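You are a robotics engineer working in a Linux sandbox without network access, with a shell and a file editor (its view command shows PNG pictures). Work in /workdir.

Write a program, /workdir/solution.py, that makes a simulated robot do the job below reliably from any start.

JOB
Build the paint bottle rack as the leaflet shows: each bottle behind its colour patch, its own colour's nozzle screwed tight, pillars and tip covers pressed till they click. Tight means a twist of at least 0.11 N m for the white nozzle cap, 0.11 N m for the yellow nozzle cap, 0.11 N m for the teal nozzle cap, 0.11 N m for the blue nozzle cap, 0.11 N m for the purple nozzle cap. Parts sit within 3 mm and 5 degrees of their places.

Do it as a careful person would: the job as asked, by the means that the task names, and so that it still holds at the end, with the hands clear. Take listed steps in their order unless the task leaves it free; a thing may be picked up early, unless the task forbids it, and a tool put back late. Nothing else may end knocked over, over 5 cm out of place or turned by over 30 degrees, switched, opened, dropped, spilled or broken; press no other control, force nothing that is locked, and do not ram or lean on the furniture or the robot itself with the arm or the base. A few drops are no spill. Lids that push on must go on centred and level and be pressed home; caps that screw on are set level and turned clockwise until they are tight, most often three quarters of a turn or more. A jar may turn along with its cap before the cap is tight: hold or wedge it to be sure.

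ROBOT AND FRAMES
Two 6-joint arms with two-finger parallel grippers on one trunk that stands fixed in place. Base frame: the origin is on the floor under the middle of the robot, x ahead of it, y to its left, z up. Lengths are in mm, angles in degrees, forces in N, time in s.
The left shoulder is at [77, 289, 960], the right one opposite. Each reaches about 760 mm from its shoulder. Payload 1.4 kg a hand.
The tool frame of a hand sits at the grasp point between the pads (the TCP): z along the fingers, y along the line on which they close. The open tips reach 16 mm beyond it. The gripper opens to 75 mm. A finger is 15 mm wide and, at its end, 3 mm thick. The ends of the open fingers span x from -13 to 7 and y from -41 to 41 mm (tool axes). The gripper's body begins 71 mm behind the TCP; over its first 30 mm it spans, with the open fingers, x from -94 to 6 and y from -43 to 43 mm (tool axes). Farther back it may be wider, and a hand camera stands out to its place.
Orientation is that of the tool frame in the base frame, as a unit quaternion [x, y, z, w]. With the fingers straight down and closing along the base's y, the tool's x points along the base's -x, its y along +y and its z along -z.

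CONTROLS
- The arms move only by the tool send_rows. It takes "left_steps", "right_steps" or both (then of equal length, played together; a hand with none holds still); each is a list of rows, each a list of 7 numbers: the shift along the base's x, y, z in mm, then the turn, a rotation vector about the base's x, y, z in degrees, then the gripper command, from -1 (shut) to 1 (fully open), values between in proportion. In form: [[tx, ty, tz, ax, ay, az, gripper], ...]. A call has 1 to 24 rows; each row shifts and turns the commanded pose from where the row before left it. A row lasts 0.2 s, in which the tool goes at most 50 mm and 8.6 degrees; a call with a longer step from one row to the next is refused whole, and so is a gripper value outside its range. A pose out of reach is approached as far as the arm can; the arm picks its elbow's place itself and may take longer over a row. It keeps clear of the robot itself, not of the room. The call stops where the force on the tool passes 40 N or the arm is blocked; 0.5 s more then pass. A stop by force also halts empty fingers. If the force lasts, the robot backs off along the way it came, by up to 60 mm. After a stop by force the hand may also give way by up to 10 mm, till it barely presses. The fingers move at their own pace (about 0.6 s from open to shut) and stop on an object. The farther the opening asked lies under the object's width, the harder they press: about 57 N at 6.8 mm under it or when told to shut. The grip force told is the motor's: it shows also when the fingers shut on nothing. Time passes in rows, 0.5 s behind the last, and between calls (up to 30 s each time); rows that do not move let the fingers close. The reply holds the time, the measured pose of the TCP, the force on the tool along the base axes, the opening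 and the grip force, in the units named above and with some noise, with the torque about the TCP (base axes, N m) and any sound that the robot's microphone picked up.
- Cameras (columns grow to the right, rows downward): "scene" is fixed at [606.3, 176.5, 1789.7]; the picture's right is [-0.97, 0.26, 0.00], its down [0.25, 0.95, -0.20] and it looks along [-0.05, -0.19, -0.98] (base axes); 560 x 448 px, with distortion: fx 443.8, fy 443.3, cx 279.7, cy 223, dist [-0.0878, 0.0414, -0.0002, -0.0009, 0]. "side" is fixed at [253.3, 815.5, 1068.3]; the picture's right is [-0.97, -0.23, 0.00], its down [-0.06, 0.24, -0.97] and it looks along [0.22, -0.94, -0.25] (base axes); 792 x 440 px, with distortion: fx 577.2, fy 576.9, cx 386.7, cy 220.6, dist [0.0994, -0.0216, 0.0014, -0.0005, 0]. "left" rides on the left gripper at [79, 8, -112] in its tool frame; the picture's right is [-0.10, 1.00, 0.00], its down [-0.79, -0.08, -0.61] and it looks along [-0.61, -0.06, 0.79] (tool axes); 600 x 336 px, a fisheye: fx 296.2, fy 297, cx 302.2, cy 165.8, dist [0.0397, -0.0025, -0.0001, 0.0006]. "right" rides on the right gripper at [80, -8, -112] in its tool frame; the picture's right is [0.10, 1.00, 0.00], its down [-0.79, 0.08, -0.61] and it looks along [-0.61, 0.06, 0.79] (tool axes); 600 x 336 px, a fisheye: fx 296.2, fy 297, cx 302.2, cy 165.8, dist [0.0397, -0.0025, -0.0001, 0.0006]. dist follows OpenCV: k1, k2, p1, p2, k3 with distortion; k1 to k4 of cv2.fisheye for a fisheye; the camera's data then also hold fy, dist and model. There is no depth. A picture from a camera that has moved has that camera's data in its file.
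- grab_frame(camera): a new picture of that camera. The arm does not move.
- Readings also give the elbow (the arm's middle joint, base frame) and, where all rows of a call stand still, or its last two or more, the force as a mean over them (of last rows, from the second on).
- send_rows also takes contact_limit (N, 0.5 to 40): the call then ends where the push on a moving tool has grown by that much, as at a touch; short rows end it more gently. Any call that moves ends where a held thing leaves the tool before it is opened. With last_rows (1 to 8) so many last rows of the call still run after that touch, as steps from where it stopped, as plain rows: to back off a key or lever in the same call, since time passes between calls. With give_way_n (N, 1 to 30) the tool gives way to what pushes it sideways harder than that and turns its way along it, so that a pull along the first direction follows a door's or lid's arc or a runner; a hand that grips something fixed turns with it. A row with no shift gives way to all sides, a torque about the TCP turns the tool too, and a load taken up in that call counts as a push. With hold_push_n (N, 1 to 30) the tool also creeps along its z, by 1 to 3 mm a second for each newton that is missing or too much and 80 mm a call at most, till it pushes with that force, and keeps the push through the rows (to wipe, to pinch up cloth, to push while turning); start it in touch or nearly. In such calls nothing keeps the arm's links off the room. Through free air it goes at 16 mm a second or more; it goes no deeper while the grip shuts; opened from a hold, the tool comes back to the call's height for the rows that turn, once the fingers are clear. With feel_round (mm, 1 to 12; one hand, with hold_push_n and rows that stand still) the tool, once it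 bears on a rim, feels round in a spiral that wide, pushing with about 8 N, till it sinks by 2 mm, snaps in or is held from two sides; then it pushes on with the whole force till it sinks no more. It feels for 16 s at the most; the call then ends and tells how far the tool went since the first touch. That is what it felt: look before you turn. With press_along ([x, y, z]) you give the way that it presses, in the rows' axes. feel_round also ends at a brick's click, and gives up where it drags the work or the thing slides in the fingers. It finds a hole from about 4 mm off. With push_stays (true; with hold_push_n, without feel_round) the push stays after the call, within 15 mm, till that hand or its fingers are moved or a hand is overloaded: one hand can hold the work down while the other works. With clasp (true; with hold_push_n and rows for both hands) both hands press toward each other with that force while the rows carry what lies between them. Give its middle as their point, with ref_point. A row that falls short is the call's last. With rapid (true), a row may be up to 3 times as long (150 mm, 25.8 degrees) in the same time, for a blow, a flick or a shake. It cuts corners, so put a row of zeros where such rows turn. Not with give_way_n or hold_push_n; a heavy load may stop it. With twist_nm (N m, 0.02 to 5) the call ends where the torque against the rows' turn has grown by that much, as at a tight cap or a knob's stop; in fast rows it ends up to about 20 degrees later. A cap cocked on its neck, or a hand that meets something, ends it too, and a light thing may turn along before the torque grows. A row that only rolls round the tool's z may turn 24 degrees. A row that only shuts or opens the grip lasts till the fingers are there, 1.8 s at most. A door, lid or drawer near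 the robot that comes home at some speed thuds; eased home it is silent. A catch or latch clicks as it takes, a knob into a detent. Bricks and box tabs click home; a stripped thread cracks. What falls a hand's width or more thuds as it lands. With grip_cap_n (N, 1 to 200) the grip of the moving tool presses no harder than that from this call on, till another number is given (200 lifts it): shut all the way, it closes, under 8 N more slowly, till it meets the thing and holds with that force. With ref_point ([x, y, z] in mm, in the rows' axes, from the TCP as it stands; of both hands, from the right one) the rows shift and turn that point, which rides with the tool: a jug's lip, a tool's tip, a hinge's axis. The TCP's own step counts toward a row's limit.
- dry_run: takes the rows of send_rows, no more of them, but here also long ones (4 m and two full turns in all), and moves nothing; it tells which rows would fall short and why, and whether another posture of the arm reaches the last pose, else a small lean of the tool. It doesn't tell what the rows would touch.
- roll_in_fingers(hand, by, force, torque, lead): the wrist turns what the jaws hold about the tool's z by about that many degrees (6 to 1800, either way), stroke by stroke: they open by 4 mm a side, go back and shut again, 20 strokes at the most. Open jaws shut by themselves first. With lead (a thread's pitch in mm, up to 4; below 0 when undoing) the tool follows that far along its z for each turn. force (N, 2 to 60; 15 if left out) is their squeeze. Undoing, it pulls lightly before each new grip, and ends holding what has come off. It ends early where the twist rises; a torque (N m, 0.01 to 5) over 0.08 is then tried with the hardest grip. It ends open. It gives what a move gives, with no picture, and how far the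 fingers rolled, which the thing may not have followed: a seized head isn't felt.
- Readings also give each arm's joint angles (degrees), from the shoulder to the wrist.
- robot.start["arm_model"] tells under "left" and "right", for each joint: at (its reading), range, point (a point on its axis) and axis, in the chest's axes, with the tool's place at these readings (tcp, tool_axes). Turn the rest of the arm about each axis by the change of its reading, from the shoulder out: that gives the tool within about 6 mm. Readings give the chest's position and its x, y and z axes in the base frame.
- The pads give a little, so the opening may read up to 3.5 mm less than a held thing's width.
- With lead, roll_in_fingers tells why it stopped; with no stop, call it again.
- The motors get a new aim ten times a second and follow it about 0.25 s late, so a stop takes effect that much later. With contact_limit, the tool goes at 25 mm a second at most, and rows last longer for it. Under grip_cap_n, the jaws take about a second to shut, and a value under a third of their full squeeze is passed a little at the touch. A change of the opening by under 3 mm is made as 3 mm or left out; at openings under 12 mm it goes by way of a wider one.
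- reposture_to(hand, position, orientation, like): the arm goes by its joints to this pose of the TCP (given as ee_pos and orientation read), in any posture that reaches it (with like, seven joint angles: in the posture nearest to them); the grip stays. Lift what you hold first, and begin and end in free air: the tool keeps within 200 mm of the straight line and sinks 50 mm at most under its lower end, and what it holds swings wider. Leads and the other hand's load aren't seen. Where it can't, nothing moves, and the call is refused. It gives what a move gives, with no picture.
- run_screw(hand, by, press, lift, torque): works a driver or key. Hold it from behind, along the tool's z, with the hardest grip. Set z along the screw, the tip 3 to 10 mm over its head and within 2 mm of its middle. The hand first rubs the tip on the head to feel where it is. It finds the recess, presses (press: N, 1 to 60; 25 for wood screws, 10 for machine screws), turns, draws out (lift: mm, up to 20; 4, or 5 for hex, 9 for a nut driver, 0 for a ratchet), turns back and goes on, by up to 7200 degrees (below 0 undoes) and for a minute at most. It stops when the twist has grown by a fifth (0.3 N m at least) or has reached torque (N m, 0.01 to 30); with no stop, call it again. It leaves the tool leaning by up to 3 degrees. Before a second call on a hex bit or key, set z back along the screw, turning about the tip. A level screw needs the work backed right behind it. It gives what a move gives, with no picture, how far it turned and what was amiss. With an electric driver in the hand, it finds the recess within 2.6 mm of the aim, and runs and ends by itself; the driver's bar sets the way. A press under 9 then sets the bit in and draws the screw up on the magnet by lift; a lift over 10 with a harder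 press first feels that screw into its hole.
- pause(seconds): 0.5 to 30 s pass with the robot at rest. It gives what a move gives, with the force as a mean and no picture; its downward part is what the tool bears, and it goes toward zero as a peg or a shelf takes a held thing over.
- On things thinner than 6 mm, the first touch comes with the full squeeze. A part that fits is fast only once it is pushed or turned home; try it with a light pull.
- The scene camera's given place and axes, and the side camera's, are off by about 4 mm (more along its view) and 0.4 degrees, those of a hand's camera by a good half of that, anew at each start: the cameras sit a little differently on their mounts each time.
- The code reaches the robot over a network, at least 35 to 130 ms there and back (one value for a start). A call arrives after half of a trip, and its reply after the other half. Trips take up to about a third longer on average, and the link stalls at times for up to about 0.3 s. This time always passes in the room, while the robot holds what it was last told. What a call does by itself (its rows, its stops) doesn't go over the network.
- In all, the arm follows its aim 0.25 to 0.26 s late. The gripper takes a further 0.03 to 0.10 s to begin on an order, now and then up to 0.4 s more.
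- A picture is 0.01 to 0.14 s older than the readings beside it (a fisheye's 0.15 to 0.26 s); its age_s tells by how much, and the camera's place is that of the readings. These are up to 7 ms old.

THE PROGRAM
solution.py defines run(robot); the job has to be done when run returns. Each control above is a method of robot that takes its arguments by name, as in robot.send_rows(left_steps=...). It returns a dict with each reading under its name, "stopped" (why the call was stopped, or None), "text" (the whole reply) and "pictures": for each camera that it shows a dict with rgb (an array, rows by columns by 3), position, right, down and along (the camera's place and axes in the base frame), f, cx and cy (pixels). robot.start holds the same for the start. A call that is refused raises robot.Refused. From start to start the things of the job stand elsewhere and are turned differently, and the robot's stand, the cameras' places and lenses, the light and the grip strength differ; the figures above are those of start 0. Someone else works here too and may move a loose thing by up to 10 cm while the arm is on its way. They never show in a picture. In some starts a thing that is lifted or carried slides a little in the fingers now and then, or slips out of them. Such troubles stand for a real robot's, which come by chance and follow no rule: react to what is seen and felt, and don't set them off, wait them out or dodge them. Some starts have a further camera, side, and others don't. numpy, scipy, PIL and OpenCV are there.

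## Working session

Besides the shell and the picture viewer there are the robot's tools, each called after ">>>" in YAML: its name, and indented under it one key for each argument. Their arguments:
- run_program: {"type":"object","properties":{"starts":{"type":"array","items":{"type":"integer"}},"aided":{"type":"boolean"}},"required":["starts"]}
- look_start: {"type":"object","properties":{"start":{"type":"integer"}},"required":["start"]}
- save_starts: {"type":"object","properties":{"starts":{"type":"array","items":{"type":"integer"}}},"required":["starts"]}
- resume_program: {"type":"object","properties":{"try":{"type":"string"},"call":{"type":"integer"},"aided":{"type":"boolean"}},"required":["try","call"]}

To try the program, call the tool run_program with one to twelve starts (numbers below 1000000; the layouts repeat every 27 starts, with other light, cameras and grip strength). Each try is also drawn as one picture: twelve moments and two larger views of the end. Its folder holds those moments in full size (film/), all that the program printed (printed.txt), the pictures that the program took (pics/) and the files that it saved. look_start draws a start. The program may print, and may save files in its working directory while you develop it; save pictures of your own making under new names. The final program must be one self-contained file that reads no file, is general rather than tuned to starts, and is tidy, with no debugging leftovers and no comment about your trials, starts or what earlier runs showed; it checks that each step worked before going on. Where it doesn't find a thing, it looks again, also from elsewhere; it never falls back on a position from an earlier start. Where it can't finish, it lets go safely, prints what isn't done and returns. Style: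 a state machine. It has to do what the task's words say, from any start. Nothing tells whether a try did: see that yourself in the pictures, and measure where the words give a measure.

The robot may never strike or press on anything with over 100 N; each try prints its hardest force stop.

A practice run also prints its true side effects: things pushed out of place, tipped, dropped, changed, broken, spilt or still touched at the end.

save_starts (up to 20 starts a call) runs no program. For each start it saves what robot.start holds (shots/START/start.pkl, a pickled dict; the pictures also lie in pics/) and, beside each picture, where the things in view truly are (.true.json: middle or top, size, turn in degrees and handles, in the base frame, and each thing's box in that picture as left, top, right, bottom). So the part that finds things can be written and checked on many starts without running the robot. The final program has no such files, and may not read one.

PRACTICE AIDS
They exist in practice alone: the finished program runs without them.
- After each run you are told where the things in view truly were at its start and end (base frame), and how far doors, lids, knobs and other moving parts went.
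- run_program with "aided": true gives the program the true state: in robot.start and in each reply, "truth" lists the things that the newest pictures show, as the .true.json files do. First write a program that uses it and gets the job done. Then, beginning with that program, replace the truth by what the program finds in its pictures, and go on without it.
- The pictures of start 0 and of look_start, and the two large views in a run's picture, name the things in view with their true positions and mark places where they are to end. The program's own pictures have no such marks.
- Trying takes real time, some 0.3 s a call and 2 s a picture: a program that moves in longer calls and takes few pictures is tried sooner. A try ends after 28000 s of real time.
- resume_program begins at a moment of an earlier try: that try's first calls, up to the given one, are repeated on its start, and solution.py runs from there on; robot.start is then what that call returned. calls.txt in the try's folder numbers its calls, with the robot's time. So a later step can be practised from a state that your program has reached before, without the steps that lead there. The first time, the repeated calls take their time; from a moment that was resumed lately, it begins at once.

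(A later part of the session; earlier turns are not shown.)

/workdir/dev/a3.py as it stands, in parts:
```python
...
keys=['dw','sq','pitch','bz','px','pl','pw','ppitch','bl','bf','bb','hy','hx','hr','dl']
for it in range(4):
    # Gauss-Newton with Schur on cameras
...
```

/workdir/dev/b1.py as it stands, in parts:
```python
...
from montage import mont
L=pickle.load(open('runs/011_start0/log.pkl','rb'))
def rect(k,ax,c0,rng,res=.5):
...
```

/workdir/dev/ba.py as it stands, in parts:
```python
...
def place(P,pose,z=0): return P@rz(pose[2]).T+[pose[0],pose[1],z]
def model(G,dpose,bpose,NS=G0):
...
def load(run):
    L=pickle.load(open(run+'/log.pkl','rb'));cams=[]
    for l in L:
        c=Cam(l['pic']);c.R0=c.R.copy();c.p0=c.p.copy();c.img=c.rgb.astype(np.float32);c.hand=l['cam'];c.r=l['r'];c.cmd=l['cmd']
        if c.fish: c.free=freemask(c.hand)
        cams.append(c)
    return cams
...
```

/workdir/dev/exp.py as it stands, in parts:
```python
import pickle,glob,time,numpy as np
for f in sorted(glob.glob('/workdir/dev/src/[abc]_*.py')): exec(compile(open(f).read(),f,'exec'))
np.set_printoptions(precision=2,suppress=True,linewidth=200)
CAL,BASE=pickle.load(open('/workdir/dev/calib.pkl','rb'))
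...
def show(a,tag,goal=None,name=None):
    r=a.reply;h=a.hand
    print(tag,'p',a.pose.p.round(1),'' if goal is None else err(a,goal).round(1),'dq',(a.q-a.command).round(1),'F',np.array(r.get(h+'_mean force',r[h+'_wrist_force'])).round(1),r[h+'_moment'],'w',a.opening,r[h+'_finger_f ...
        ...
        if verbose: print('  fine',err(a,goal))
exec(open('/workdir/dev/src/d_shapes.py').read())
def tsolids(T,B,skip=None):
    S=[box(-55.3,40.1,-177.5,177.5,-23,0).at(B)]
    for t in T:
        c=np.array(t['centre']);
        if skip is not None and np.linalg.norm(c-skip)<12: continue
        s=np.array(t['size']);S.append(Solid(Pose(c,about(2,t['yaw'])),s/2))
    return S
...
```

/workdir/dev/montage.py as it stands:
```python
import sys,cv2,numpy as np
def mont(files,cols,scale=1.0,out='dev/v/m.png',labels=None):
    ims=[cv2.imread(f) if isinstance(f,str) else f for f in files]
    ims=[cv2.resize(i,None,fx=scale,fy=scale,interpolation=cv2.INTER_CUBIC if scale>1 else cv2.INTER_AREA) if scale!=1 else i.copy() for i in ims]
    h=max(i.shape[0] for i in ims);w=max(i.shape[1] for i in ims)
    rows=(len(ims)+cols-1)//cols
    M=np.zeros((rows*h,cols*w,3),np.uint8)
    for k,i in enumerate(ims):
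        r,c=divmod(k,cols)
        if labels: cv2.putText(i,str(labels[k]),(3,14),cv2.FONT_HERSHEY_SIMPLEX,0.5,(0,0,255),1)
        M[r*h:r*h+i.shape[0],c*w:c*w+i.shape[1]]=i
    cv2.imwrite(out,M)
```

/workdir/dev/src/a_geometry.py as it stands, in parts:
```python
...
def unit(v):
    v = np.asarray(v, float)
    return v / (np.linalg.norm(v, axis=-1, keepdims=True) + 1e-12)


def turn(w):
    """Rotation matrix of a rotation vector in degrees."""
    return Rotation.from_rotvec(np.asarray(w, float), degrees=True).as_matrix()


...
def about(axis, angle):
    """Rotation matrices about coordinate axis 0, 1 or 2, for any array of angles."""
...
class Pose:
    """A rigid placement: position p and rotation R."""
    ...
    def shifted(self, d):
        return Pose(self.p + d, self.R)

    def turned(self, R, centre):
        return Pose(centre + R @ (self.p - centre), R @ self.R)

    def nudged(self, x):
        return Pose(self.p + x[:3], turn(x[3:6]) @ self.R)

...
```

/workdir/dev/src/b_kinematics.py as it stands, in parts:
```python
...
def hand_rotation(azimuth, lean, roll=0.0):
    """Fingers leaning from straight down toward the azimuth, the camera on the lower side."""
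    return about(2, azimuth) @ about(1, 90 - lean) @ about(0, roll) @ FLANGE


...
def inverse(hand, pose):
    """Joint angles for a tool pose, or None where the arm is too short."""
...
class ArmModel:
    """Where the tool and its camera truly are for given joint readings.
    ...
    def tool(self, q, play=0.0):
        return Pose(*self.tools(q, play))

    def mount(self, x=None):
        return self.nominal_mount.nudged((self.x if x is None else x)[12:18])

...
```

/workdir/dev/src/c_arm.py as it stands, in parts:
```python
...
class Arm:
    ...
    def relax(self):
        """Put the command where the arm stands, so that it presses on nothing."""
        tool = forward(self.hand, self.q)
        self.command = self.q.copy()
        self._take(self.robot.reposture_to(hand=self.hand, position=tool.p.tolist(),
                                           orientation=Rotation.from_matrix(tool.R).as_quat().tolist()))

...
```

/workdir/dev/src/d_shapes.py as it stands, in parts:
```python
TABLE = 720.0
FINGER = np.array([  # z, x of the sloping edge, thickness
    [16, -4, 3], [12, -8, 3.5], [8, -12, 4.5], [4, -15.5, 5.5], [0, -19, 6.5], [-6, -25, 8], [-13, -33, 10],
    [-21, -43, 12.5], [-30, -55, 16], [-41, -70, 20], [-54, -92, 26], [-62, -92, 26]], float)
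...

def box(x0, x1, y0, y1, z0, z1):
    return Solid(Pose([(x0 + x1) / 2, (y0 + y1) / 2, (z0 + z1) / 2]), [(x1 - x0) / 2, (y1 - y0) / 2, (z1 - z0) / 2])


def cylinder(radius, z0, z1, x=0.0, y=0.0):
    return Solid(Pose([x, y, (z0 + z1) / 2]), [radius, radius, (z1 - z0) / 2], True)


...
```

View /workdir/dev/v/m.png

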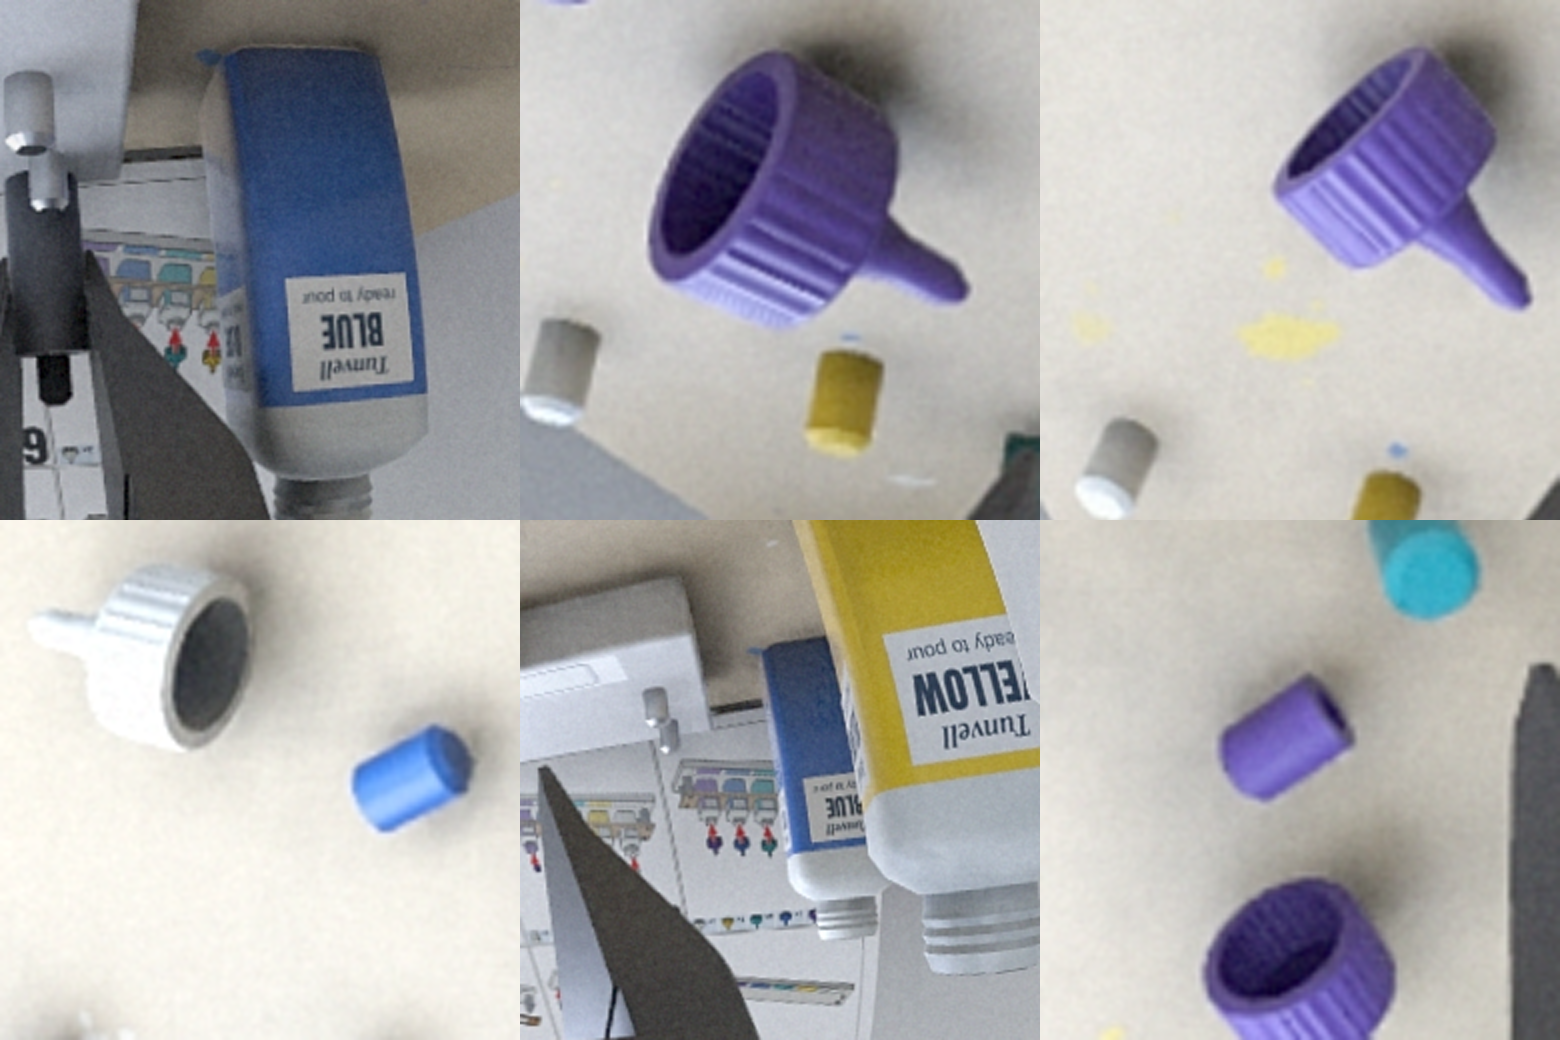

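```bash
cd /workdir; python3 - <<'EOF'
s=open('dev/src/d_shapes.py').read()
s=s.replace('''

def box(x0''','''
    def hides(self, points, eye, margin):
        """Which points lie behind the solid, grown by the margin, as seen from the eye."""
        start = (points - self.pose.p) @ self.pose.R
        way = (eye - points) @ self.pose.R + 1e-9
        half = self.half + margin
        low, high = np.sort([(-half - start) / way, (half - start) / way], axis=0)
        enter, leave = low.max(-1), high.min(-1)
        if self.is_round:
            a, b = (way[:, :2] ** 2).sum(1), (way[:, :2] * start[:, :2]).sum(1)
            root = np.sqrt(np.maximum(b * b - a * ((start[:, :2] ** 2).sum(1) - half[0] ** 2), 0))
            enter, leave = np.maximum(enter, (-b - root) / a), np.minimum(leave, (-b + root) / a)
        return (leave > np.maximum(enter, 0)) & (enter < 1)


def box(x0''')
open('dev/src/d_shapes.py','w').write(s)
EOF
cat > dev/src/e_parts.py <<'EOF'
COLOURS = ("white", "yellow", "teal", "blue", "purple")
PAINT = {"white": (200, 200, 200), "yellow": (195, 165, 30), "teal": (25, 145, 155), "blue": (45, 90, 175),
         "purple": (95, 65, 160), "dark": (55, 55, 62)}
ANY, SKIP = np.zeros(3), np.full(3, np.nan)
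LIGHTER = unit([1, 1, 1])
X, Y = np.eye(3)[:2]

BASE_TOP = 743.0
SLOTS = dict(zip(COLOURS, (120.0, 60.0, 0.0, -60.0, -120.0)))
STUDS = [np.array([x, y, 0.0]) for x in (18, -18) for y in (161, -161)]
PATCH_X = -42.4
PILLAR_BODY = 42.0
DECK_THICK = 8.0


def leaving(colour):
    """The step in colour on leaving a part of this colour for a light background."""
    return ANY if colour == "white" else unit(np.array([200, 195, 185]) - PAINT[colour])


class Shape:
    """The edges that a thing shows and the room that it takes, in its own frame.

    A ridge is a row of: point, direction, the normals of the faces on both sides, the way across,
    rounding, and the colour steps expected where it is an outline and where both faces show.
    A flank is a row of: point on an upright axis, radius, slope and the expected colour step.
    """

    def __init__(self, solids):
        self.solids = solids
        self.ridges, self.flanks = np.zeros((0, 22)), np.zeros((0, 8))

    def add_ridges(self, points, along, face, other, across, rounding=0.0, outline=SKIP, crease=SKIP):
        columns = [np.broadcast_to(c, points.shape) for c in (points, along, face, other, across, outline, crease)]
        self.ridges = np.vstack([self.ridges, np.hstack(columns + [np.full((len(points), 1), rounding)])])

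    def add_line(self, a, b, spacing, *faces, **steps):
        a, b = np.array(a, float), np.array(b, float)
        count = max(2, int(np.linalg.norm(b - a) / spacing))
        self.add_ridges(a + np.outer((np.arange(count) + 0.5) / count, b - a), unit(b - a), *faces, **steps)

    def add_rectangle(self, centre, half, spacing, wall=1, face=UP, trim=1.0, **steps):
        """A level outline: of a block (wall 1), of a hole (wall -1) or of a print (wall 0)."""
        for out, along in ((X, Y), (-X, Y), (Y, X), (-Y, X)):
            middle, end = centre + out * np.r_[half, 0], along * (np.r_[half, 0] - trim)
            self.add_line(middle - end, middle + end, spacing, face, wall * out if wall else face, (wall or 1) * out, **steps)
        return self

    def add_circle(self, centre, radius, face, other, **steps):
        """Faces are given as (outward, upward) normals."""
        frames = about(2, np.arange(0, 360, 360 / int(10 + 2 * radius)))
        face, other = (frames @ unit([f[0], 0, f[1]]) for f in (face, other))
        self.add_ridges(centre + radius * frames[:, :, 0], frames[:, :, 1], face, other, other - face, **steps)

    def add_turned(self, profile, step, centre=np.zeros(3), standing=False):
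        """A body of revolution from (radius, height) points, bottom first."""
        points = np.array([(0, profile[0][1])] + list(profile) + [(0, profile[-1][1])], float)
        runs = np.diff(points, axis=0)
        normals = unit(runs[:, ::-1] * [1, -1])
        for i, (radius, z) in enumerate(points[1:-1]):
            if runs[i, 0] * runs[i + 1, 1] - runs[i, 1] * runs[i + 1, 0] > 0 and not (standing and i == 0 and step is SKIP):
                self.add_circle(centre + z * UP, radius, normals[i], normals[i + 1], outline=step)
        for start, run in zip(points, runs):
            count = int(round(run[1] / 2))
            for t in (np.arange(count) + 0.5) / max(count, 1):
                radius, z = start + t * run
                self.flanks = np.vstack([self.flanks, np.r_[centre + z * UP, radius, -run[0] / run[1], step]])
        return self

    def edges(self, eye):
        """Points, directions, outward ways and colour steps of the edges that show from the eye."""
        point, along, face, other, across, outline, crease, rounding = np.split(self.ridges, range(3, 22, 3), 1)
        sight = unit(eye - point)
        front, other_front = (face * sight).sum(1) > 0.02, (other * sight).sum(1) > 0.02
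        normal = unit(np.cross(along, sight))
        is_outline = (front != other_front)[:, None]
        normal *= np.sign((normal * np.where(is_outline, face + other, across)).sum(1, keepdims=True))
        step = np.where(is_outline, outline, crease)
        rows = [np.hstack([point + rounding * normal, along, normal, step])[(front | other_front) & ~np.isnan(step[:, 0])]]
        centre, radius, slope, step = np.split(self.flanks, (3, 4, 5), 1)
        sight = eye - centre
        cosine = (radius - slope * sight[:, 2:]) / (np.hypot(sight[:, :1], sight[:, 1:2]) + 1e-6)
        level = unit(sight * [1, 1, 0])
        for side in (-1, 1):
            out = cosine * level + side * np.sqrt(np.maximum(1 - cosine ** 2, 0)) * np.cross(UP, level)
            rows.append(np.hstack([centre + radius * out, unit(UP - slope * out), out, step])[abs(cosine[:, 0]) < 0.98])
        rows = np.vstack(rows)
        for solid in self.solids:
            rows = rows[~solid.hides(rows[:, :3], eye, -0.3)]
        return np.split(rows, (3, 6, 9), 1)


def base_shape(g=(-55.3, 40.1, 177.5, 2.0, PATCH_X, 8.5, 26, 3.75, 9.5, 12, 2.0, 18, 161)):
    front, back, end, rounding = g[:4]
    shape = Shape([box(front, back, -end, end, TABLE - BASE_TOP, 0)] + [cylinder(3.6, 0, 10, *s[:2]) for s in STUDS])
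    shape.solids[0].half -= 0.6
    shape.add_rectangle([(front + back) / 2, 0, -rounding], [(back - front) / 2 - rounding, end - rounding], 5,
                        rounding=rounding, outline=ANY)
    for colour in COLOURS[1:]:
        shape.add_rectangle([g[4], SLOTS[colour], 0], g[5:7], 3.5, wall=0, crease=leaving(colour))
    for stud in STUDS:
        shape.add_turned([(g[7], 0), (g[7], g[8]), (g[10], g[9])], ANY, np.sign(stud) * [g[11], g[12], 0])
    return shape


def deck_shape(g=(29, 174, 21.3, 4.55, 18, 161)):
    bars = [box(-29, 29, y + 21.3, y + 38.7, 0, DECK_THICK) for y in (-120, -60, 0, 60)]
    rails = [box(x - 3.85, x + 3.85, -174, 174, 0, DECK_THICK) for x in (-25.15, 25.15)]
    shape = Shape(bars + rails + [box(-29, 29, y - 16.35, y + 16.35, 0, DECK_THICK) for y in (-157.65, 157.65)])
    top = DECK_THICK * UP
    shape.add_rectangle(top, g[:2], 6, outline=unit([-0.5, 0, 1]), crease=-LIGHTER)
    for y in SLOTS.values():
        shape.add_rectangle(top + y * Y, [g[2], g[2]], 6, wall=-1, trim=2, crease=-LIGHTER)
    for stud in STUDS:
        shape.add_circle(top + np.sign(stud) * [g[4], g[5], 0], g[3], (0, 1), (-1, 0), crease=-LIGHTER)
    return shape


def pillar_shape(g=(9, PILLAR_BODY, 4, 52, 2.2, 54)):
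    shape = Shape([cylinder(g[0], 0, g[1]), cylinder(g[2], g[1], g[5] - 1.5)])
    return shape.add_turned([(g[0], 0), (g[0], g[1]), (g[2], g[1]), (g[2], g[3]), (g[4], g[5])], LIGHTER)


def cap_shape(colour, g=(15.3, 18, 14, 19.5, 5.2, 3.2, 30, 3.0, 40, 1.8, 43)):
    shape = Shape([cylinder(g[0], 0, g[1] + 0.5), cylinder(3, g[1], g[8] + 1)])
    return shape.add_turned([(g[0], 0), (g[0], g[1]), (g[2], g[3]), (g[4], g[3]), (g[5], g[6]), (g[7], g[8]), (g[9], g[10])],
                            leaving(colour))


def cover_shape(colour, g=(6.9, 17, 5, 19)):
    return Shape([cylinder(g[0], 0, g[1] + 0.5)]).add_turned([(g[0], 0), (g[0], g[1]), (g[2], g[3])], leaving(colour))


def bottle_shape(colour, g=(20, 4, 76, 86, 12.3, 96, 109, 1.0)):
    half, rounding, band, shoulder = g[:4]
    shape = Shape([box(-half + 1.2, half - 1.2, -half + 1.2, half - 1.2, 0, shoulder + 3), cylinder(g[4], 0, g[6])])
    for a, b in ((X, Y), (Y, -X), (-X, -Y), (-Y, X)):
        corner = (half - rounding) * (a + b)
        shape.add_line(corner + 3 * UP, corner + shoulder * UP, 4, a, b, b - a, rounding=rounding, outline=ANY)
        if colour != "white":
            for z, way in ((band, UP), (g[7], -UP)):
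                middle, end = half * a + z * UP, (half - rounding - 1) * b
                shape.add_line(middle - end, middle + end, 3, a, a, way, crease=leaving(colour))
    return shape.add_turned([(g[4], g[5]), (g[4], g[6])], ANY)
EOF
cat > dev/src/f_sight.py <<'EOF'
class View:
    """A picture of a hand's camera, with the arm's readings and the part that the hand leaves free."""

    def __init__(self, picture, model, play, opening):
        self.rgb = np.ascontiguousarray(picture["rgb"])
        self.focal = np.array([picture["f"], picture["fy"]])
        self.centre = np.array([picture["cx"], picture["cy"]])
        self.bend = np.r_[picture["dist"][::-1], 1.0]
        axes = np.array([picture["right"], picture["down"], picture["along"]]).T
        read = Pose(picture["position"], Rotation.from_matrix(axes).as_matrix())
        self.q = inverse(model.hand, read @ model.nominal_mount.inv())
        self.model, self.play, self.opening = model, play, opening
        self.correction = Pose()
        self.room = self.room_beside_hand()

    @property
    def pose(self):
        return self.model.tool(self.q, self.play) @ self.model.mount() @ self.correction

    def pixels(self, local):
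        across = np.hypot(local[..., :1], local[..., 1:2]) + 1e-9
        angle = np.arctan2(across, local[..., 2:])
        return local[..., :2] / across * angle * np.polyval(self.bend, angle ** 2) * self.focal + self.centre

    def project(self, points):
        return self.pixels(self.pose.inv()(points))

    def on_level(self, pixels, z):
        """Where the rays of these pixels meet a level plane."""
        flat = (np.asarray(pixels, float) - self.centre) / self.focal
        bent = angle = np.linalg.norm(flat, axis=-1, keepdims=True) + 1e-9
        for _ in range(5):
            angle = bent / np.polyval(self.bend, angle ** 2)
        pose = self.pose
        rays = np.concatenate([flat / bent * np.sin(angle), np.cos(angle)], -1) @ pose.R.T
        return pose.p + rays * (z - pose.p[2]) / np.minimum(rays[..., 2:], -1e-3)

    def room_beside_hand(self):
        """For each pixel, how far it is from the hand and from the picture's border."""
        free = np.pad(np.ones(np.array(self.rgb.shape[:2]) - 2, np.uint8), 1)
        to_camera = self.model.mount().inv()
        hulls = [[[x, y, z] for x in (-94, 9) for y in np.linspace(-46, 46, 7) for z in (-62, -88)]]
        for side, pair in itertools.product((-1, 1), zip(FINGER, np.vstack([FINGER[1:], [-88, -92, 26]]))):
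            hulls.append([[x, side * (self.opening / 2 + y), z] for z, back, thick in pair
                          for x in (back, FINGER_EDGE) for y in (0, thick)])
        for hull in hulls:
            cv2.fillConvexPoly(free, cv2.convexHull(self.pixels(to_camera(hull)).round().astype(np.int32)), 0)
        return cv2.distanceTransform(free, cv2.DIST_L2, 3)

    def sample(self, image, pixels):
        pixels = pixels.astype(np.float32)
        return cv2.remap(image, pixels[..., 0], pixels[..., 1], cv2.INTER_LINEAR)

    def find_edges(self, shape, local, reach, solids):
        """Look across each expected edge of a shape (placed in the camera's frame) for the true one."""
        eye = local.inv().p
        points, along, out, steps = shape.edges(eye)
        at = self.pixels(local(points))
        keep = self.sample(self.room, at[None])[0] > 3 if len(at) else np.zeros(0, bool)
        pose = self.pose
        for solid in solids:
            keep[keep] = ~solid.hides((pose @ local)(points[keep]), pose.p, 1.0)
        points, along, out, steps, at = (a[keep] for a in (points, along, out, steps, at))
        if not len(points):
            return points, at, at, 0
        tangent = unit(self.pixels(local(points + 0.2 * along)) - at)
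        normal = tangent[:, ::-1] * [-1, 1]
        normal *= np.sign(((self.pixels(local(points + 0.2 * out)) - at) * normal).sum(1, keepdims=True))
        offsets = np.arange(-reach - 1.5, reach + 1.6, 0.5)
        grid = at[:, None] + offsets[:, None] * normal[:, None]
        image = self.rgb.astype(np.float32)
        profile = sum(self.sample(image, grid + t * tangent[:, None]) for t in (-1, 0, 1)) / 3
        slope = profile[:, 4:] + profile[:, 3:-1] - profile[:, 1:-3] - profile[:, :-4]
        strength = np.where(steps.any(1)[:, None], np.einsum("nkc,nc->nk", slope, steps), np.linalg.norm(slope, axis=2))
        before, peak, after = strength[:, :-2], strength[:, 1:-1], strength[:, 2:]
        offsets = offsets[3:-3]
        valid = (peak >= before) & (peak >= after) & (peak > 18) & (self.sample(self.room, grid[:, 3:-3]) > 2.5)
        best = (valid * np.sqrt(abs(peak)) * np.exp(-0.5 * (offsets / reach) ** 2)).argmax(1)
        index = np.arange(len(points)), best
        shift = offsets[best] + 0.25 * (before - after)[index] / ((before + after - 2 * peak)[index] - 1e-6)
        found = valid[index]
        return points[found], (at + shift[:, None] * normal)[found], normal[found], len(points)


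class Fit:
    """Adjusts numbers until shapes lie on their edges in pictures.

    sights holds (view, shape, solids that may hide it); place(x) gives each shape's pose in its camera's frame.
    """

    def __init__(self, sights, place, spread, reaches=(5, 3, 2, 1.5), start=None):
        spread = np.asarray(spread, float)
        self.x = np.zeros(len(spread)) if start is None else np.array(start, float)
        for reach in reaches:
            found = [view.find_edges(shape, local, reach, solids)
                     for (view, shape, solids), local in zip(sights, place(self.x))]

            def misses(x):
                return np.concatenate([((view.pixels(local(points)) - at) * normal).sum(1)
                                       for (view, _, _), local, (points, at, normal, _) in zip(sights, place(x), found)])

            miss = misses(self.x)
            slope = np.stack([(misses(self.x + 0.01 * e) - miss) / 0.01 for e in np.eye(len(spread))], 1)
            change = np.zeros(len(spread))
            for scale in np.geomspace(reach / 1.5, reach / 4, 5):
                weight = 4 / (1 + ((miss + slope @ change) / scale) ** 2)
                self.information = slope.T @ (weight[:, None] * slope)
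                change = -np.linalg.solve(self.information + np.diag(spread ** -2), slope.T @ (weight * miss) + self.x / spread ** 2)
            self.x = self.x + change
        self.found, self.miss = found, misses(self.x)
        self.expected = sum(f[3] for f in found)
        self.count = int((abs(self.miss) < 0.8).sum())
        self.support = self.count / max(self.expected, 1)
        self.doubt = np.sqrt(np.diag(np.linalg.inv(self.information + np.diag(spread ** -2))))
EOF
sed -i "s#dev/src/\[abc\]_\*.py#dev/src/[a-f]_*.py#; /d_shapes.py/d" dev/exp.py
cat > dev/vis.py <<'EOF'
import sys,json; sys.path.insert(0,'/workdir/dev')
from montage import mont
def model_for(s,hand): m=ArmModel(hand);m.x=CAL[s,hand].copy();return m
def base_for(s): b=BASE[s];return Pose([b[0],b[1],743],about(2,b[2]))
def view_of(f,s,hand,opening=75,play=0):
    d=json.load(open(f+'.json'));d['rgb']=cv2.imread(f+'.png')[...,::-1].copy();return View(d,model_for(s,hand),play,opening)
def picture(v,items=(),box_=None,sc=2,mask=False,found=(),gamma=.75):
    x0,y0,w,h=box_ or (0,0,600,336)
    im=cv2.resize((255*(v.rgb[y0:y0+h,x0:x0+w,::-1]/255.)**gamma).astype(np.uint8),None,fx=sc,fy=sc,interpolation=cv2.INTER_CUBIC)
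    def dots(uv,col,r=7):
        for u in (uv-[x0,y0]+.5)*sc-.5:
            if abs(u).max()<3000: cv2.circle(im,tuple((u*8).astype(int)),r,col,-1,cv2.LINE_AA,3)
    if mask:
        m=cv2.resize((v.room[y0:y0+h,x0:x0+w]>0).astype(np.uint8),None,fx=sc,fy=sc,interpolation=cv2.INTER_NEAREST)
        im[(cv2.erode(m,np.ones((3,3)))!=m)]=(255,255,0)
    for f in found: dots(f[1],(0,255,0),9)
    for shape,local in items: dots(v.pixels(local(shape.edges(local.inv().p)[0])),(0,0,255))
    return im
EOF
cat > dev/b3.py <<'EOF'
exec(open('dev/exp.py').read());exec(open('dev/vis.py').read())
B=base_for(0);bs=base_shape();ps=pillar_shape();ims=[]
for n in ('019','022'):
    v=view_of('runs/012_start0/pics/%s_left'%n,0,'left',17.5,np.array([0,-1,-1,1,0,0]))
    H=v.model.mount().inv()@Pose([21.4,0,23.1],hand_rotation(0,45).T)
    L=v.pose.inv()@B;t=time.time()
    f=Fit([(v,bs,[s.at(v.pose@H) for s in ps.solids])],lambda x:[L.turned(turn(x[3:]),np.zeros(3)).shifted(x[:3])],[3,3,3,1,1,1],(7,5,3,2,1.5))
    L2=L.turned(turn(f.x[3:]),np.zeros(3)).shifted(f.x[:3]);print(f.x,f.doubt,f.support,f.count,time.time()-t)
    g=Fit([(v,ps,[])],lambda x:[H.nudged(x)],[1,2,2,3,1,1]);print(g.x,g.doubt,g.support,g.count)
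    print('foot in base',(L2.inv()@H.nudged(g.x)).p)
    ims.append(picture(v,[(bs,L2),(ps,H.nudged(g.x))],(0,0,400,230),4,True,f.found+g.found))
mont(ims,1,.8)
EOF
python3 dev/b3.py
```

```text
[ 2.1  -1.75 -0.28 -0.19  0.01 -0.02] [0.29 0.16 0.18 0.06 0.11 0.05] 0.9024390243902439 148 0.019757747650146484
[ 0.53 -0.04  1.77 -2.03  0.04  0.19] [0.08 0.07 0.45 1.33 0.99 0.2 ] 0.9803921568627451 50
foot in base [ 21.46 157.41  20.23]
[ 1.79 -1.54 -0.4  -0.07  0.17  0.05] [0.28 0.15 0.19 0.05 0.11 0.05] 0.9078947368421053 138 0.016633272171020508
[ 0.53 -0.07  1.79 -2.18  0.05  0.2 ] [0.08 0.08 0.44 1.43 0.99 0.21] 0.9411764705882353 48
foot in base [ 22.84 156.92  11.73]
```

View /workdir/dev/v/m.png

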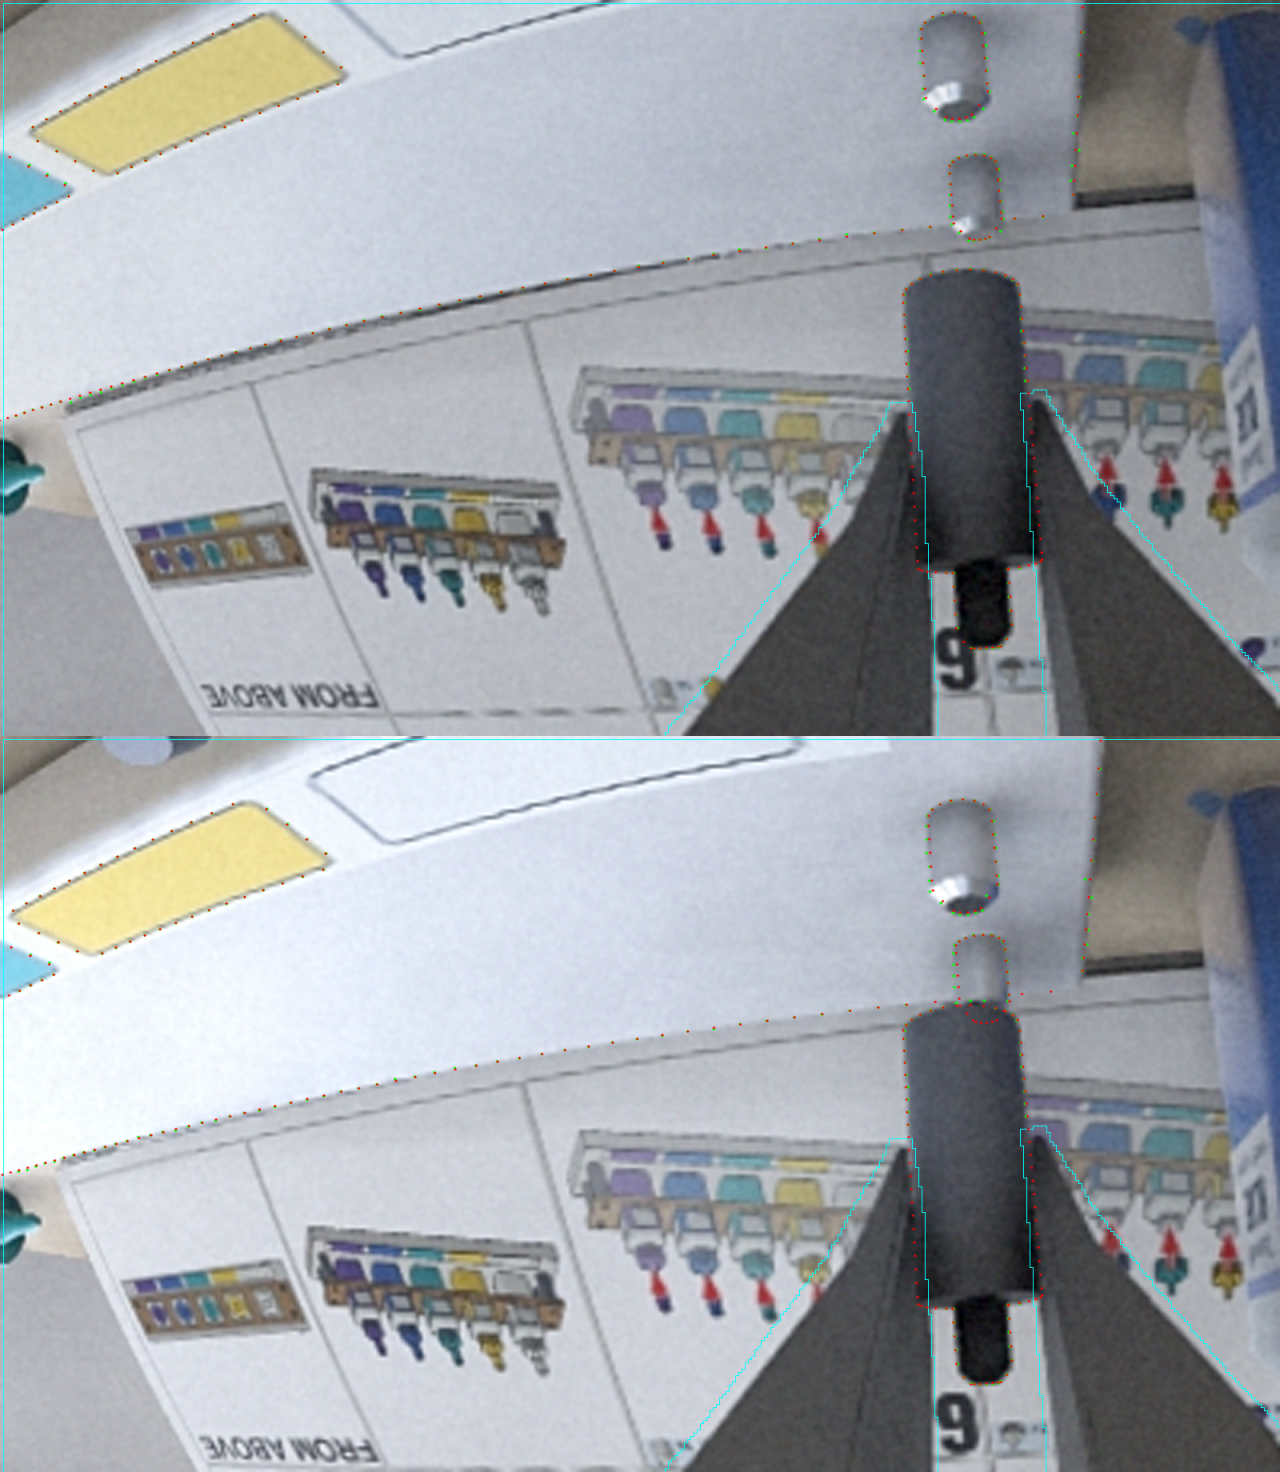

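```bash
cd /workdir; cat >> dev/vis.py <<'EOF'
import inspect
def camfit(v,shape,W,solids=(),spread=(3,3,3,1,1,1),reaches=(7,5,3,2,1.5)):
    L=v.pose.inv()@W;pl=lambda x:[L.turned(turn(x[3:]),np.zeros(3)).shifted(x[:3])]
    f=Fit([(v,shape,solids)],pl,spread,reaches);f.local=pl(f.x)[0];f.place=pl;f.spread=np.array(spread,float);f.sights=[(v,shape,solids)];return f
def geo_normal(f,make,g):
    """Schur-reduced normal equations for geometry g from a finished fit f (needs f.place,f.spread,f.sights)."""
    def mis(x,pts): return np.concatenate([((v.pixels(l(p))-at)*n).sum(1) for (v,_,_),l,p,(_,at,n,_) in zip(f.sights,f.place(x),pts,f.found)])
    eyes=[l.inv().p for l in f.place(f.x)]
    def near(shape):
        out=[]
        for e,fo in zip(eyes,f.found):
            Q=shape.edges(e)[0];out.append(Q[np.linalg.norm(fo[0][:,None]-Q[None],axis=2).argmin(1)] if len(fo[0]) else fo[0])
        return out
    P=near(make(g));r=mis(f.x,P);Jx=np.stack([(mis(f.x+.01*e,P)-r)/.01 for e in np.eye(len(f.x))],1)
    Jg=np.stack([(mis(f.x,near(make(g+.002*e)))-r)/.002 for e in np.eye(len(g))],1);Jg[abs(Jg)>30]=0
    w=4/(1+(r/.4)**2);A=Jx.T@(w[:,None]*Jx)+np.diag(f.spread**-2);Bm=Jx.T@(w[:,None]*Jg);Ai=np.linalg.inv(A)
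    bx=Jx.T@(w*r)+f.x/f.spread**2
    return Jg.T@(w[:,None]*Jg)-Bm.T@Ai@Bm,Jg.T@(w*r)-Bm.T@Ai@bx
def default(fn): return np.array(inspect.signature(fn).parameters['g'].default,float)
def logviews(run,s):
    out=[]
    for l in pickle.load(open(run+'/log.pkl','rb')):
        if l['cam'] in SIDE: out.append(View(l['pic'],model_for(s,l['cam']),0,75))
    return out
def truth0(s): return json.load(open('/workdir/shots/%d/pics/000_scene.true.json'%s))['things']
def alltruth(s):
    T=[]
    for f in glob.glob('/workdir/shots/%d/pics/*.true.json'%s):
        for t in json.load(open(f))['things']:
            if not any(u['name']==t['name'] and u['centre']==t['centre'] for u in T): T.append(t)
    return T
EOF
cat > dev/b4.py <<'EOF'
exec(open('dev/exp.py').read());exec(open('dev/vis.py').read())
V=[]
for s in (0,3,4): V+=[(s,v) for v in logviews('runs/007_start%d'%s,s)]
V+=[(0,v) for v in logviews('runs/006_start0',0)]
V+=[(0,view_of('runs/012_start0/pics/%s_left'%n,0,'left',w)) for n,w in(('005',40),('019',17.5),('022',17.5),('064',17.5),('077',17.5))]*4
SOL={s:tsolids(alltruth(s),base_for(s))[1:] for s in (0,3,4)}
def deckpose(s):
    t=[t for t in alltruth(s) if t['name']=='rack deck'][0];return Pose(np.r_[t['centre'][:2],734],about(2,t['yaw']+90))
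for fn,W in((base_shape,base_for),(deck_shape,deckpose)):
  g=default(fn);g0=g.copy()
  for it in range(3):
    sh=fn(g);A=np.eye(len(g))*1.;b=(g-g0)*1.;sup=[];cache={}
    def make(gg):
        k=gg.tobytes()
        if k not in cache: cache[k]=fn(gg)
        return cache[k]
    for s,v in V[it%2::2]:
        f=camfit(v,sh,W(s),[x for x in SOL[s] if x.half[0]<100 or fn is base_shape])
        if f.count>70 and f.support>.6:
            a,bb=geo_normal(f,make,g);A+=a;b+=bb;sup.append((f.support,np.median(abs(f.miss))))
    if fn is base_shape: A[4,4]+=1e8
    g=g-np.linalg.solve(A,b);print(fn.__name__,len(sup),np.mean(sup,0),g,np.sqrt(np.diag(np.linalg.inv(A))))
EOF
time python3 dev/b4.py
```

```text
Traceback (most recent call last):
  File "/workdir/dev/b4.py", line 4, in <module>
    V+=[(0,v) for v in logviews('runs/006_start0',0)]
                       ~~~~~~~~^^^^^^^^^^^^^^^^^^^^^
  File "<string>", line 41, in logviews
KeyError: 'cam'

real	0m1.812s
user	0m1.350s
sys	0m0.645s
```

```bash
cd /workdir; python3 - <<'EOF'
s=open('dev/b4.py').read()
s=s.replace("V+=[(0,v) for v in logviews('runs/006_start0',0)]","V+=[(0,view_of(f[:-4],0,f[:-4].split('_')[-1])) for f in sorted(glob.glob('runs/006_start0/pics/*[tf]t.png'))[2:]]")
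open('dev/b4.py','w').write(s)
EOF
time python3 dev/b4.py
```

```text
base_shape 134 [0.94 0.15] [-54.98  39.94 177.32   1.83 -42.4    8.42  26.     3.77   9.75  11.91   2.3   17.96 160.73] [0.06 0.05 0.05 0.08 0.   0.01 0.01 0.01 0.07 0.06 0.08 0.02 0.04]
base_shape 132 [0.95 0.16] [-54.87  39.8  177.18   1.7  -42.4    8.37  26.01   3.78   9.94  11.86   2.45  17.92 160.6 ] [0.05 0.07 0.06 0.1  0.   0.01 0.01 0.01 0.07 0.05 0.07 0.02 0.04]
base_shape 134 [0.95 0.14] [-54.88  39.79 177.1    1.73 -42.4    8.37  26.02   3.79   9.97  11.81   2.53  17.92 160.51] [0.06 0.06 0.05 0.08 0.   0.01 0.01 0.01 0.05 0.05 0.06 0.02 0.04]
deck_shape 79 [0.83 0.14] [ 28.88 174.11  21.34   4.61  18.03 161.07] [0.02 0.06 0.02 0.02 0.03 0.05]
deck_shape 77 [0.85 0.12] [ 28.87 174.11  21.35   4.62  18.03 161.06] [0.02 0.06 0.02 0.02 0.03 0.05]
deck_shape 80 [0.82 0.13] [ 28.84 174.16  21.37   4.63  18.04 161.09] [0.02 0.06 0.02 0.02 0.02 0.05]
real	0m50.197s
user	0m45.453s
sys	0m4.705s
```

```bash
cd /workdir; python3 - <<'EOF'
s=open('dev/src/e_parts.py').read()
s=s.replace("g=(-55.3, 40.1, 177.5, 2.0, PATCH_X, 8.5, 26, 3.75, 9.5, 12, 2.0, 18, 161)","g=(-55.1, 40.0, 177.6, 1.75, PATCH_X, 8.4, 26.1, 3.8, 10, 11.8, 2.5, 60.15, 0.0, 0.0)")
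s=s.replace("[g[4], SLOTS[colour], 0]","[g[4], SLOTS[colour] * g[11] / 60 + g[12], g[13]]").replace("np.sign(stud) * [g[11], g[12], 0])\n    return shape\n\n\ndef deck","stud)\n    return shape\n\n\ndef deck")
open('dev/src/e_parts.py','w').write(s)
s=open('dev/b4.py').read()
s=s.replace("    if fn is base_shape: A[4,4]+=1e8\n","").replace(",(deck_shape,deckpose))",",)").replace("range(3)","range(4)")
open('dev/b4.py','w').write(s)
EOF
time python3 dev/b4.py
cat > dev/b5.py <<'EOF'
exec(open('dev/exp.py').read());exec(open('dev/vis.py').read())
V=[]
for s in (0,3,4): V+=[(s,v) for v in logviews('runs/007_start%d'%s,s)]
V+=[(0,view_of(f[:-4],0,f[:-4].split('_')[-1])) for f in sorted(glob.glob('runs/006_start0/pics/*[tf]t.png'))[2:]]
V+=[(0,view_of('runs/012_start0/pics/%s_left'%n,0,'left',w)) for n,w in(('005',40),)]+[(0,view_of('runs/010_start0/pics/007_left',0,'left',45))]
SOL={s:tsolids(alltruth(s),base_for(s))[1:] for s in (0,3,4)};sh=base_shape();out=[]
for s,v in V:
    f=camfit(v,sh,base_for(s),SOL[s])
    if f.count>70 and f.support>.7 and f.doubt[:3].max()<1:
        v.correction=v.pose.inv()@base_for(s)@f.local.inv();out.append((s,v))
print(len(out));pickle.dump(out,open('dev/views.pkl','wb'))
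for s in (0,3,4):
    for t in alltruth(s): print(s,t['name'],t['centre'],t['size'],t['yaw'],t['tilt'],t['foot_top_z'])
EOF
python3 dev/b5.py | grep -v bottle
```

```text
base_shape 134 [0.95 0.15] [-55.29  40.02 177.64   2.03 -42.77   8.43  26.08   3.85   9.91  11.72   2.45  60.11   0.15  -0.15] [0.07 0.06 0.03 0.09 0.04 0.01 0.02 0.01 0.04 0.06 0.07 0.02 0.04 0.04]
base_shape 132 [0.95 0.15] [-55.28  39.98 177.65   2.09 -42.85   8.41  26.08   3.87   9.88  11.68   2.48  60.1    0.21  -0.25] [0.06 0.07 0.04 0.1  0.04 0.01 0.01 0.01 0.06 0.06 0.07 0.02 0.04 0.04]
base_shape 134 [0.95 0.14] [-55.39  39.97 177.66   2.14 -42.93   8.43  26.07   3.88   9.9   11.69   2.48  60.08   0.24  -0.23] [0.06 0.06 0.03 0.09 0.04 0.01 0.02 0.01 0.06 0.04 0.04 0.02 0.04 0.04]
base_shape 132 [0.95 0.15] [-55.33  39.96 177.67   2.14 -42.91   8.4   26.07   3.88   9.94  11.69   2.48  60.08   0.25  -0.27] [0.06 0.07 0.04 0.1  0.04 0.01 0.01 0.01 0.06 0.06 0.06 0.02 0.04 0.04]
126
0 rack deck [399.0, -4.0, 738.0] [348.0, 58.0, 8.0] -87.0 0 [734.0, 742.0]
0 rack pillar [499.0, 143.0, 747.0] [18.0, 18.0, 54.0] -108.0 0 [720.0, 774.0]
0 rack pillar [470.0, 59.0, 747.0] [18.0, 18.0, 54.0] -108.0 0 [720.0, 774.0]
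0 rack pillar [483.0, -65.0, 729.0] [18.0, 18.0, 54.0] 173.0 90 [720.0, 738.0]
0 rack pillar [480.0, -162.0, 729.0] [18.0, 18.0, 54.0] -154.0 90 [720.0, 738.0]
0 white nozzle cap [371.0, -273.0, 735.0] [31.0, 31.0, 43.0] -102.0 90 [720.0, 751.0]
0 white tip cover [638.0, -320.0, 729.0] [14.0, 14.0, 19.0] -123.0 0 [720.0, 739.0]
0 yellow nozzle cap [777.0, -221.0, 735.0] [31.0, 31.0, 43.0] -168.0 90 [720.0, 751.0]
0 yellow tip cover [648.0, -258.0, 729.0] [14.0, 14.0, 19.0] -108.0 0 [720.0, 739.0]
0 teal nozzle cap [695.0, -210.0, 735.0] [31.0, 31.0, 43.0] 81.0 90 [720.0, 751.0]
0 teal tip cover [467.0, -232.0, 729.0] [14.0, 14.0, 19.0] -112.0 0 [720.0, 739.0]
3 rack deck [334.0, 34.0, 738.0] [348.0, 58.0, 8.0] -88.0 0 [734.0, 742.0]
3 rack pillar [516.0, 242.0, 729.0] [18.0, 18.0, 54.0] 18.0 90 [720.0, 738.0]
3 rack pillar [422.0, 138.0, 729.0] [18.0, 18.0, 54.0] 140.0 90 [720.0, 738.0]
3 rack pillar [417.0, 28.0, 729.0] [18.0, 18.0, 54.0] -107.0 90 [720.0, 738.0]
3 rack pillar [437.0, -86.0, 729.0] [18.0, 18.0, 54.0] -165.0 90 [720.0, 738.0]
3 white nozzle cap [300.0, -220.0, 735.0] [31.0, 31.0, 43.0] 176.0 90 [720.0, 751.0]
3 white tip cover [561.0, -229.0, 729.0] [14.0, 14.0, 19.0] -58.0 0 [720.0, 739.0]
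3 yellow nozzle cap [362.0, -198.0, 735.0] [31.0, 31.0, 43.0] 180.0 90 [720.0, 751.0]
3 yellow tip cover [574.0, -324.0, 729.0] [14.0, 14.0, 19.0] -113.0 0 [720.0, 739.0]
3 teal nozzle cap [435.0, -143.0, 735.0] [31.0, 31.0, 43.0] -13.0 90 [720.0, 751.0]
3 teal tip cover [369.0, -274.0, 729.0] [14.0, 14.0, 19.0] -122.0 0 [720.0, 739.0]
4 rack deck [289.0, -27.0, 738.0] [348.0, 58.0, 8.0] -87.0 0 [734.0, 742.0]
4 rack pillar [380.0, 77.0, 729.0] [18.0, 18.0, 54.0] -55.0 90 [720.0, 738.0]
4 rack pillar [397.0, -26.0, 747.0] [18.0, 18.0, 54.0] -77.0 0 [720.0, 774.0]
4 rack pillar [382.0, -113.0, 729.0] [18.0, 18.0, 54.0] -33.0 90 [720.0, 738.0]
4 rack pillar [391.0, -184.0, 747.0] [18.0, 18.0, 54.0] -81.0 0 [720.0, 774.0]
4 white nozzle cap [670.0, -298.0, 735.0] [31.0, 31.0, 43.0] 8.0 90 [720.0, 751.0]
4 white tip cover [543.0, -283.0, 729.0] [14.0, 14.0, 19.0] -100.0 0 [720.0, 739.0]
4 yellow nozzle cap [393.0, -259.0, 735.0] [31.0, 31.0, 43.0] 87.0 90 [720.0, 751.0]
4 yellow tip cover [446.0, -280.0, 729.0] [14.0, 14.0, 19.0] -83.0 0 [720.0, 739.0]
4 teal nozzle cap [485.0, -381.0, 735.0] [31.0, 31.0, 43.0] -20.0 90 [720.0, 751.0]
4 teal tip cover [319.0, -315.0, 729.0] [14.0, 14.0, 19.0] -76.0 0 [720.0, 739.0]
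real	0m52.345s
user	0m46.180s
sys	0m6.110s
```

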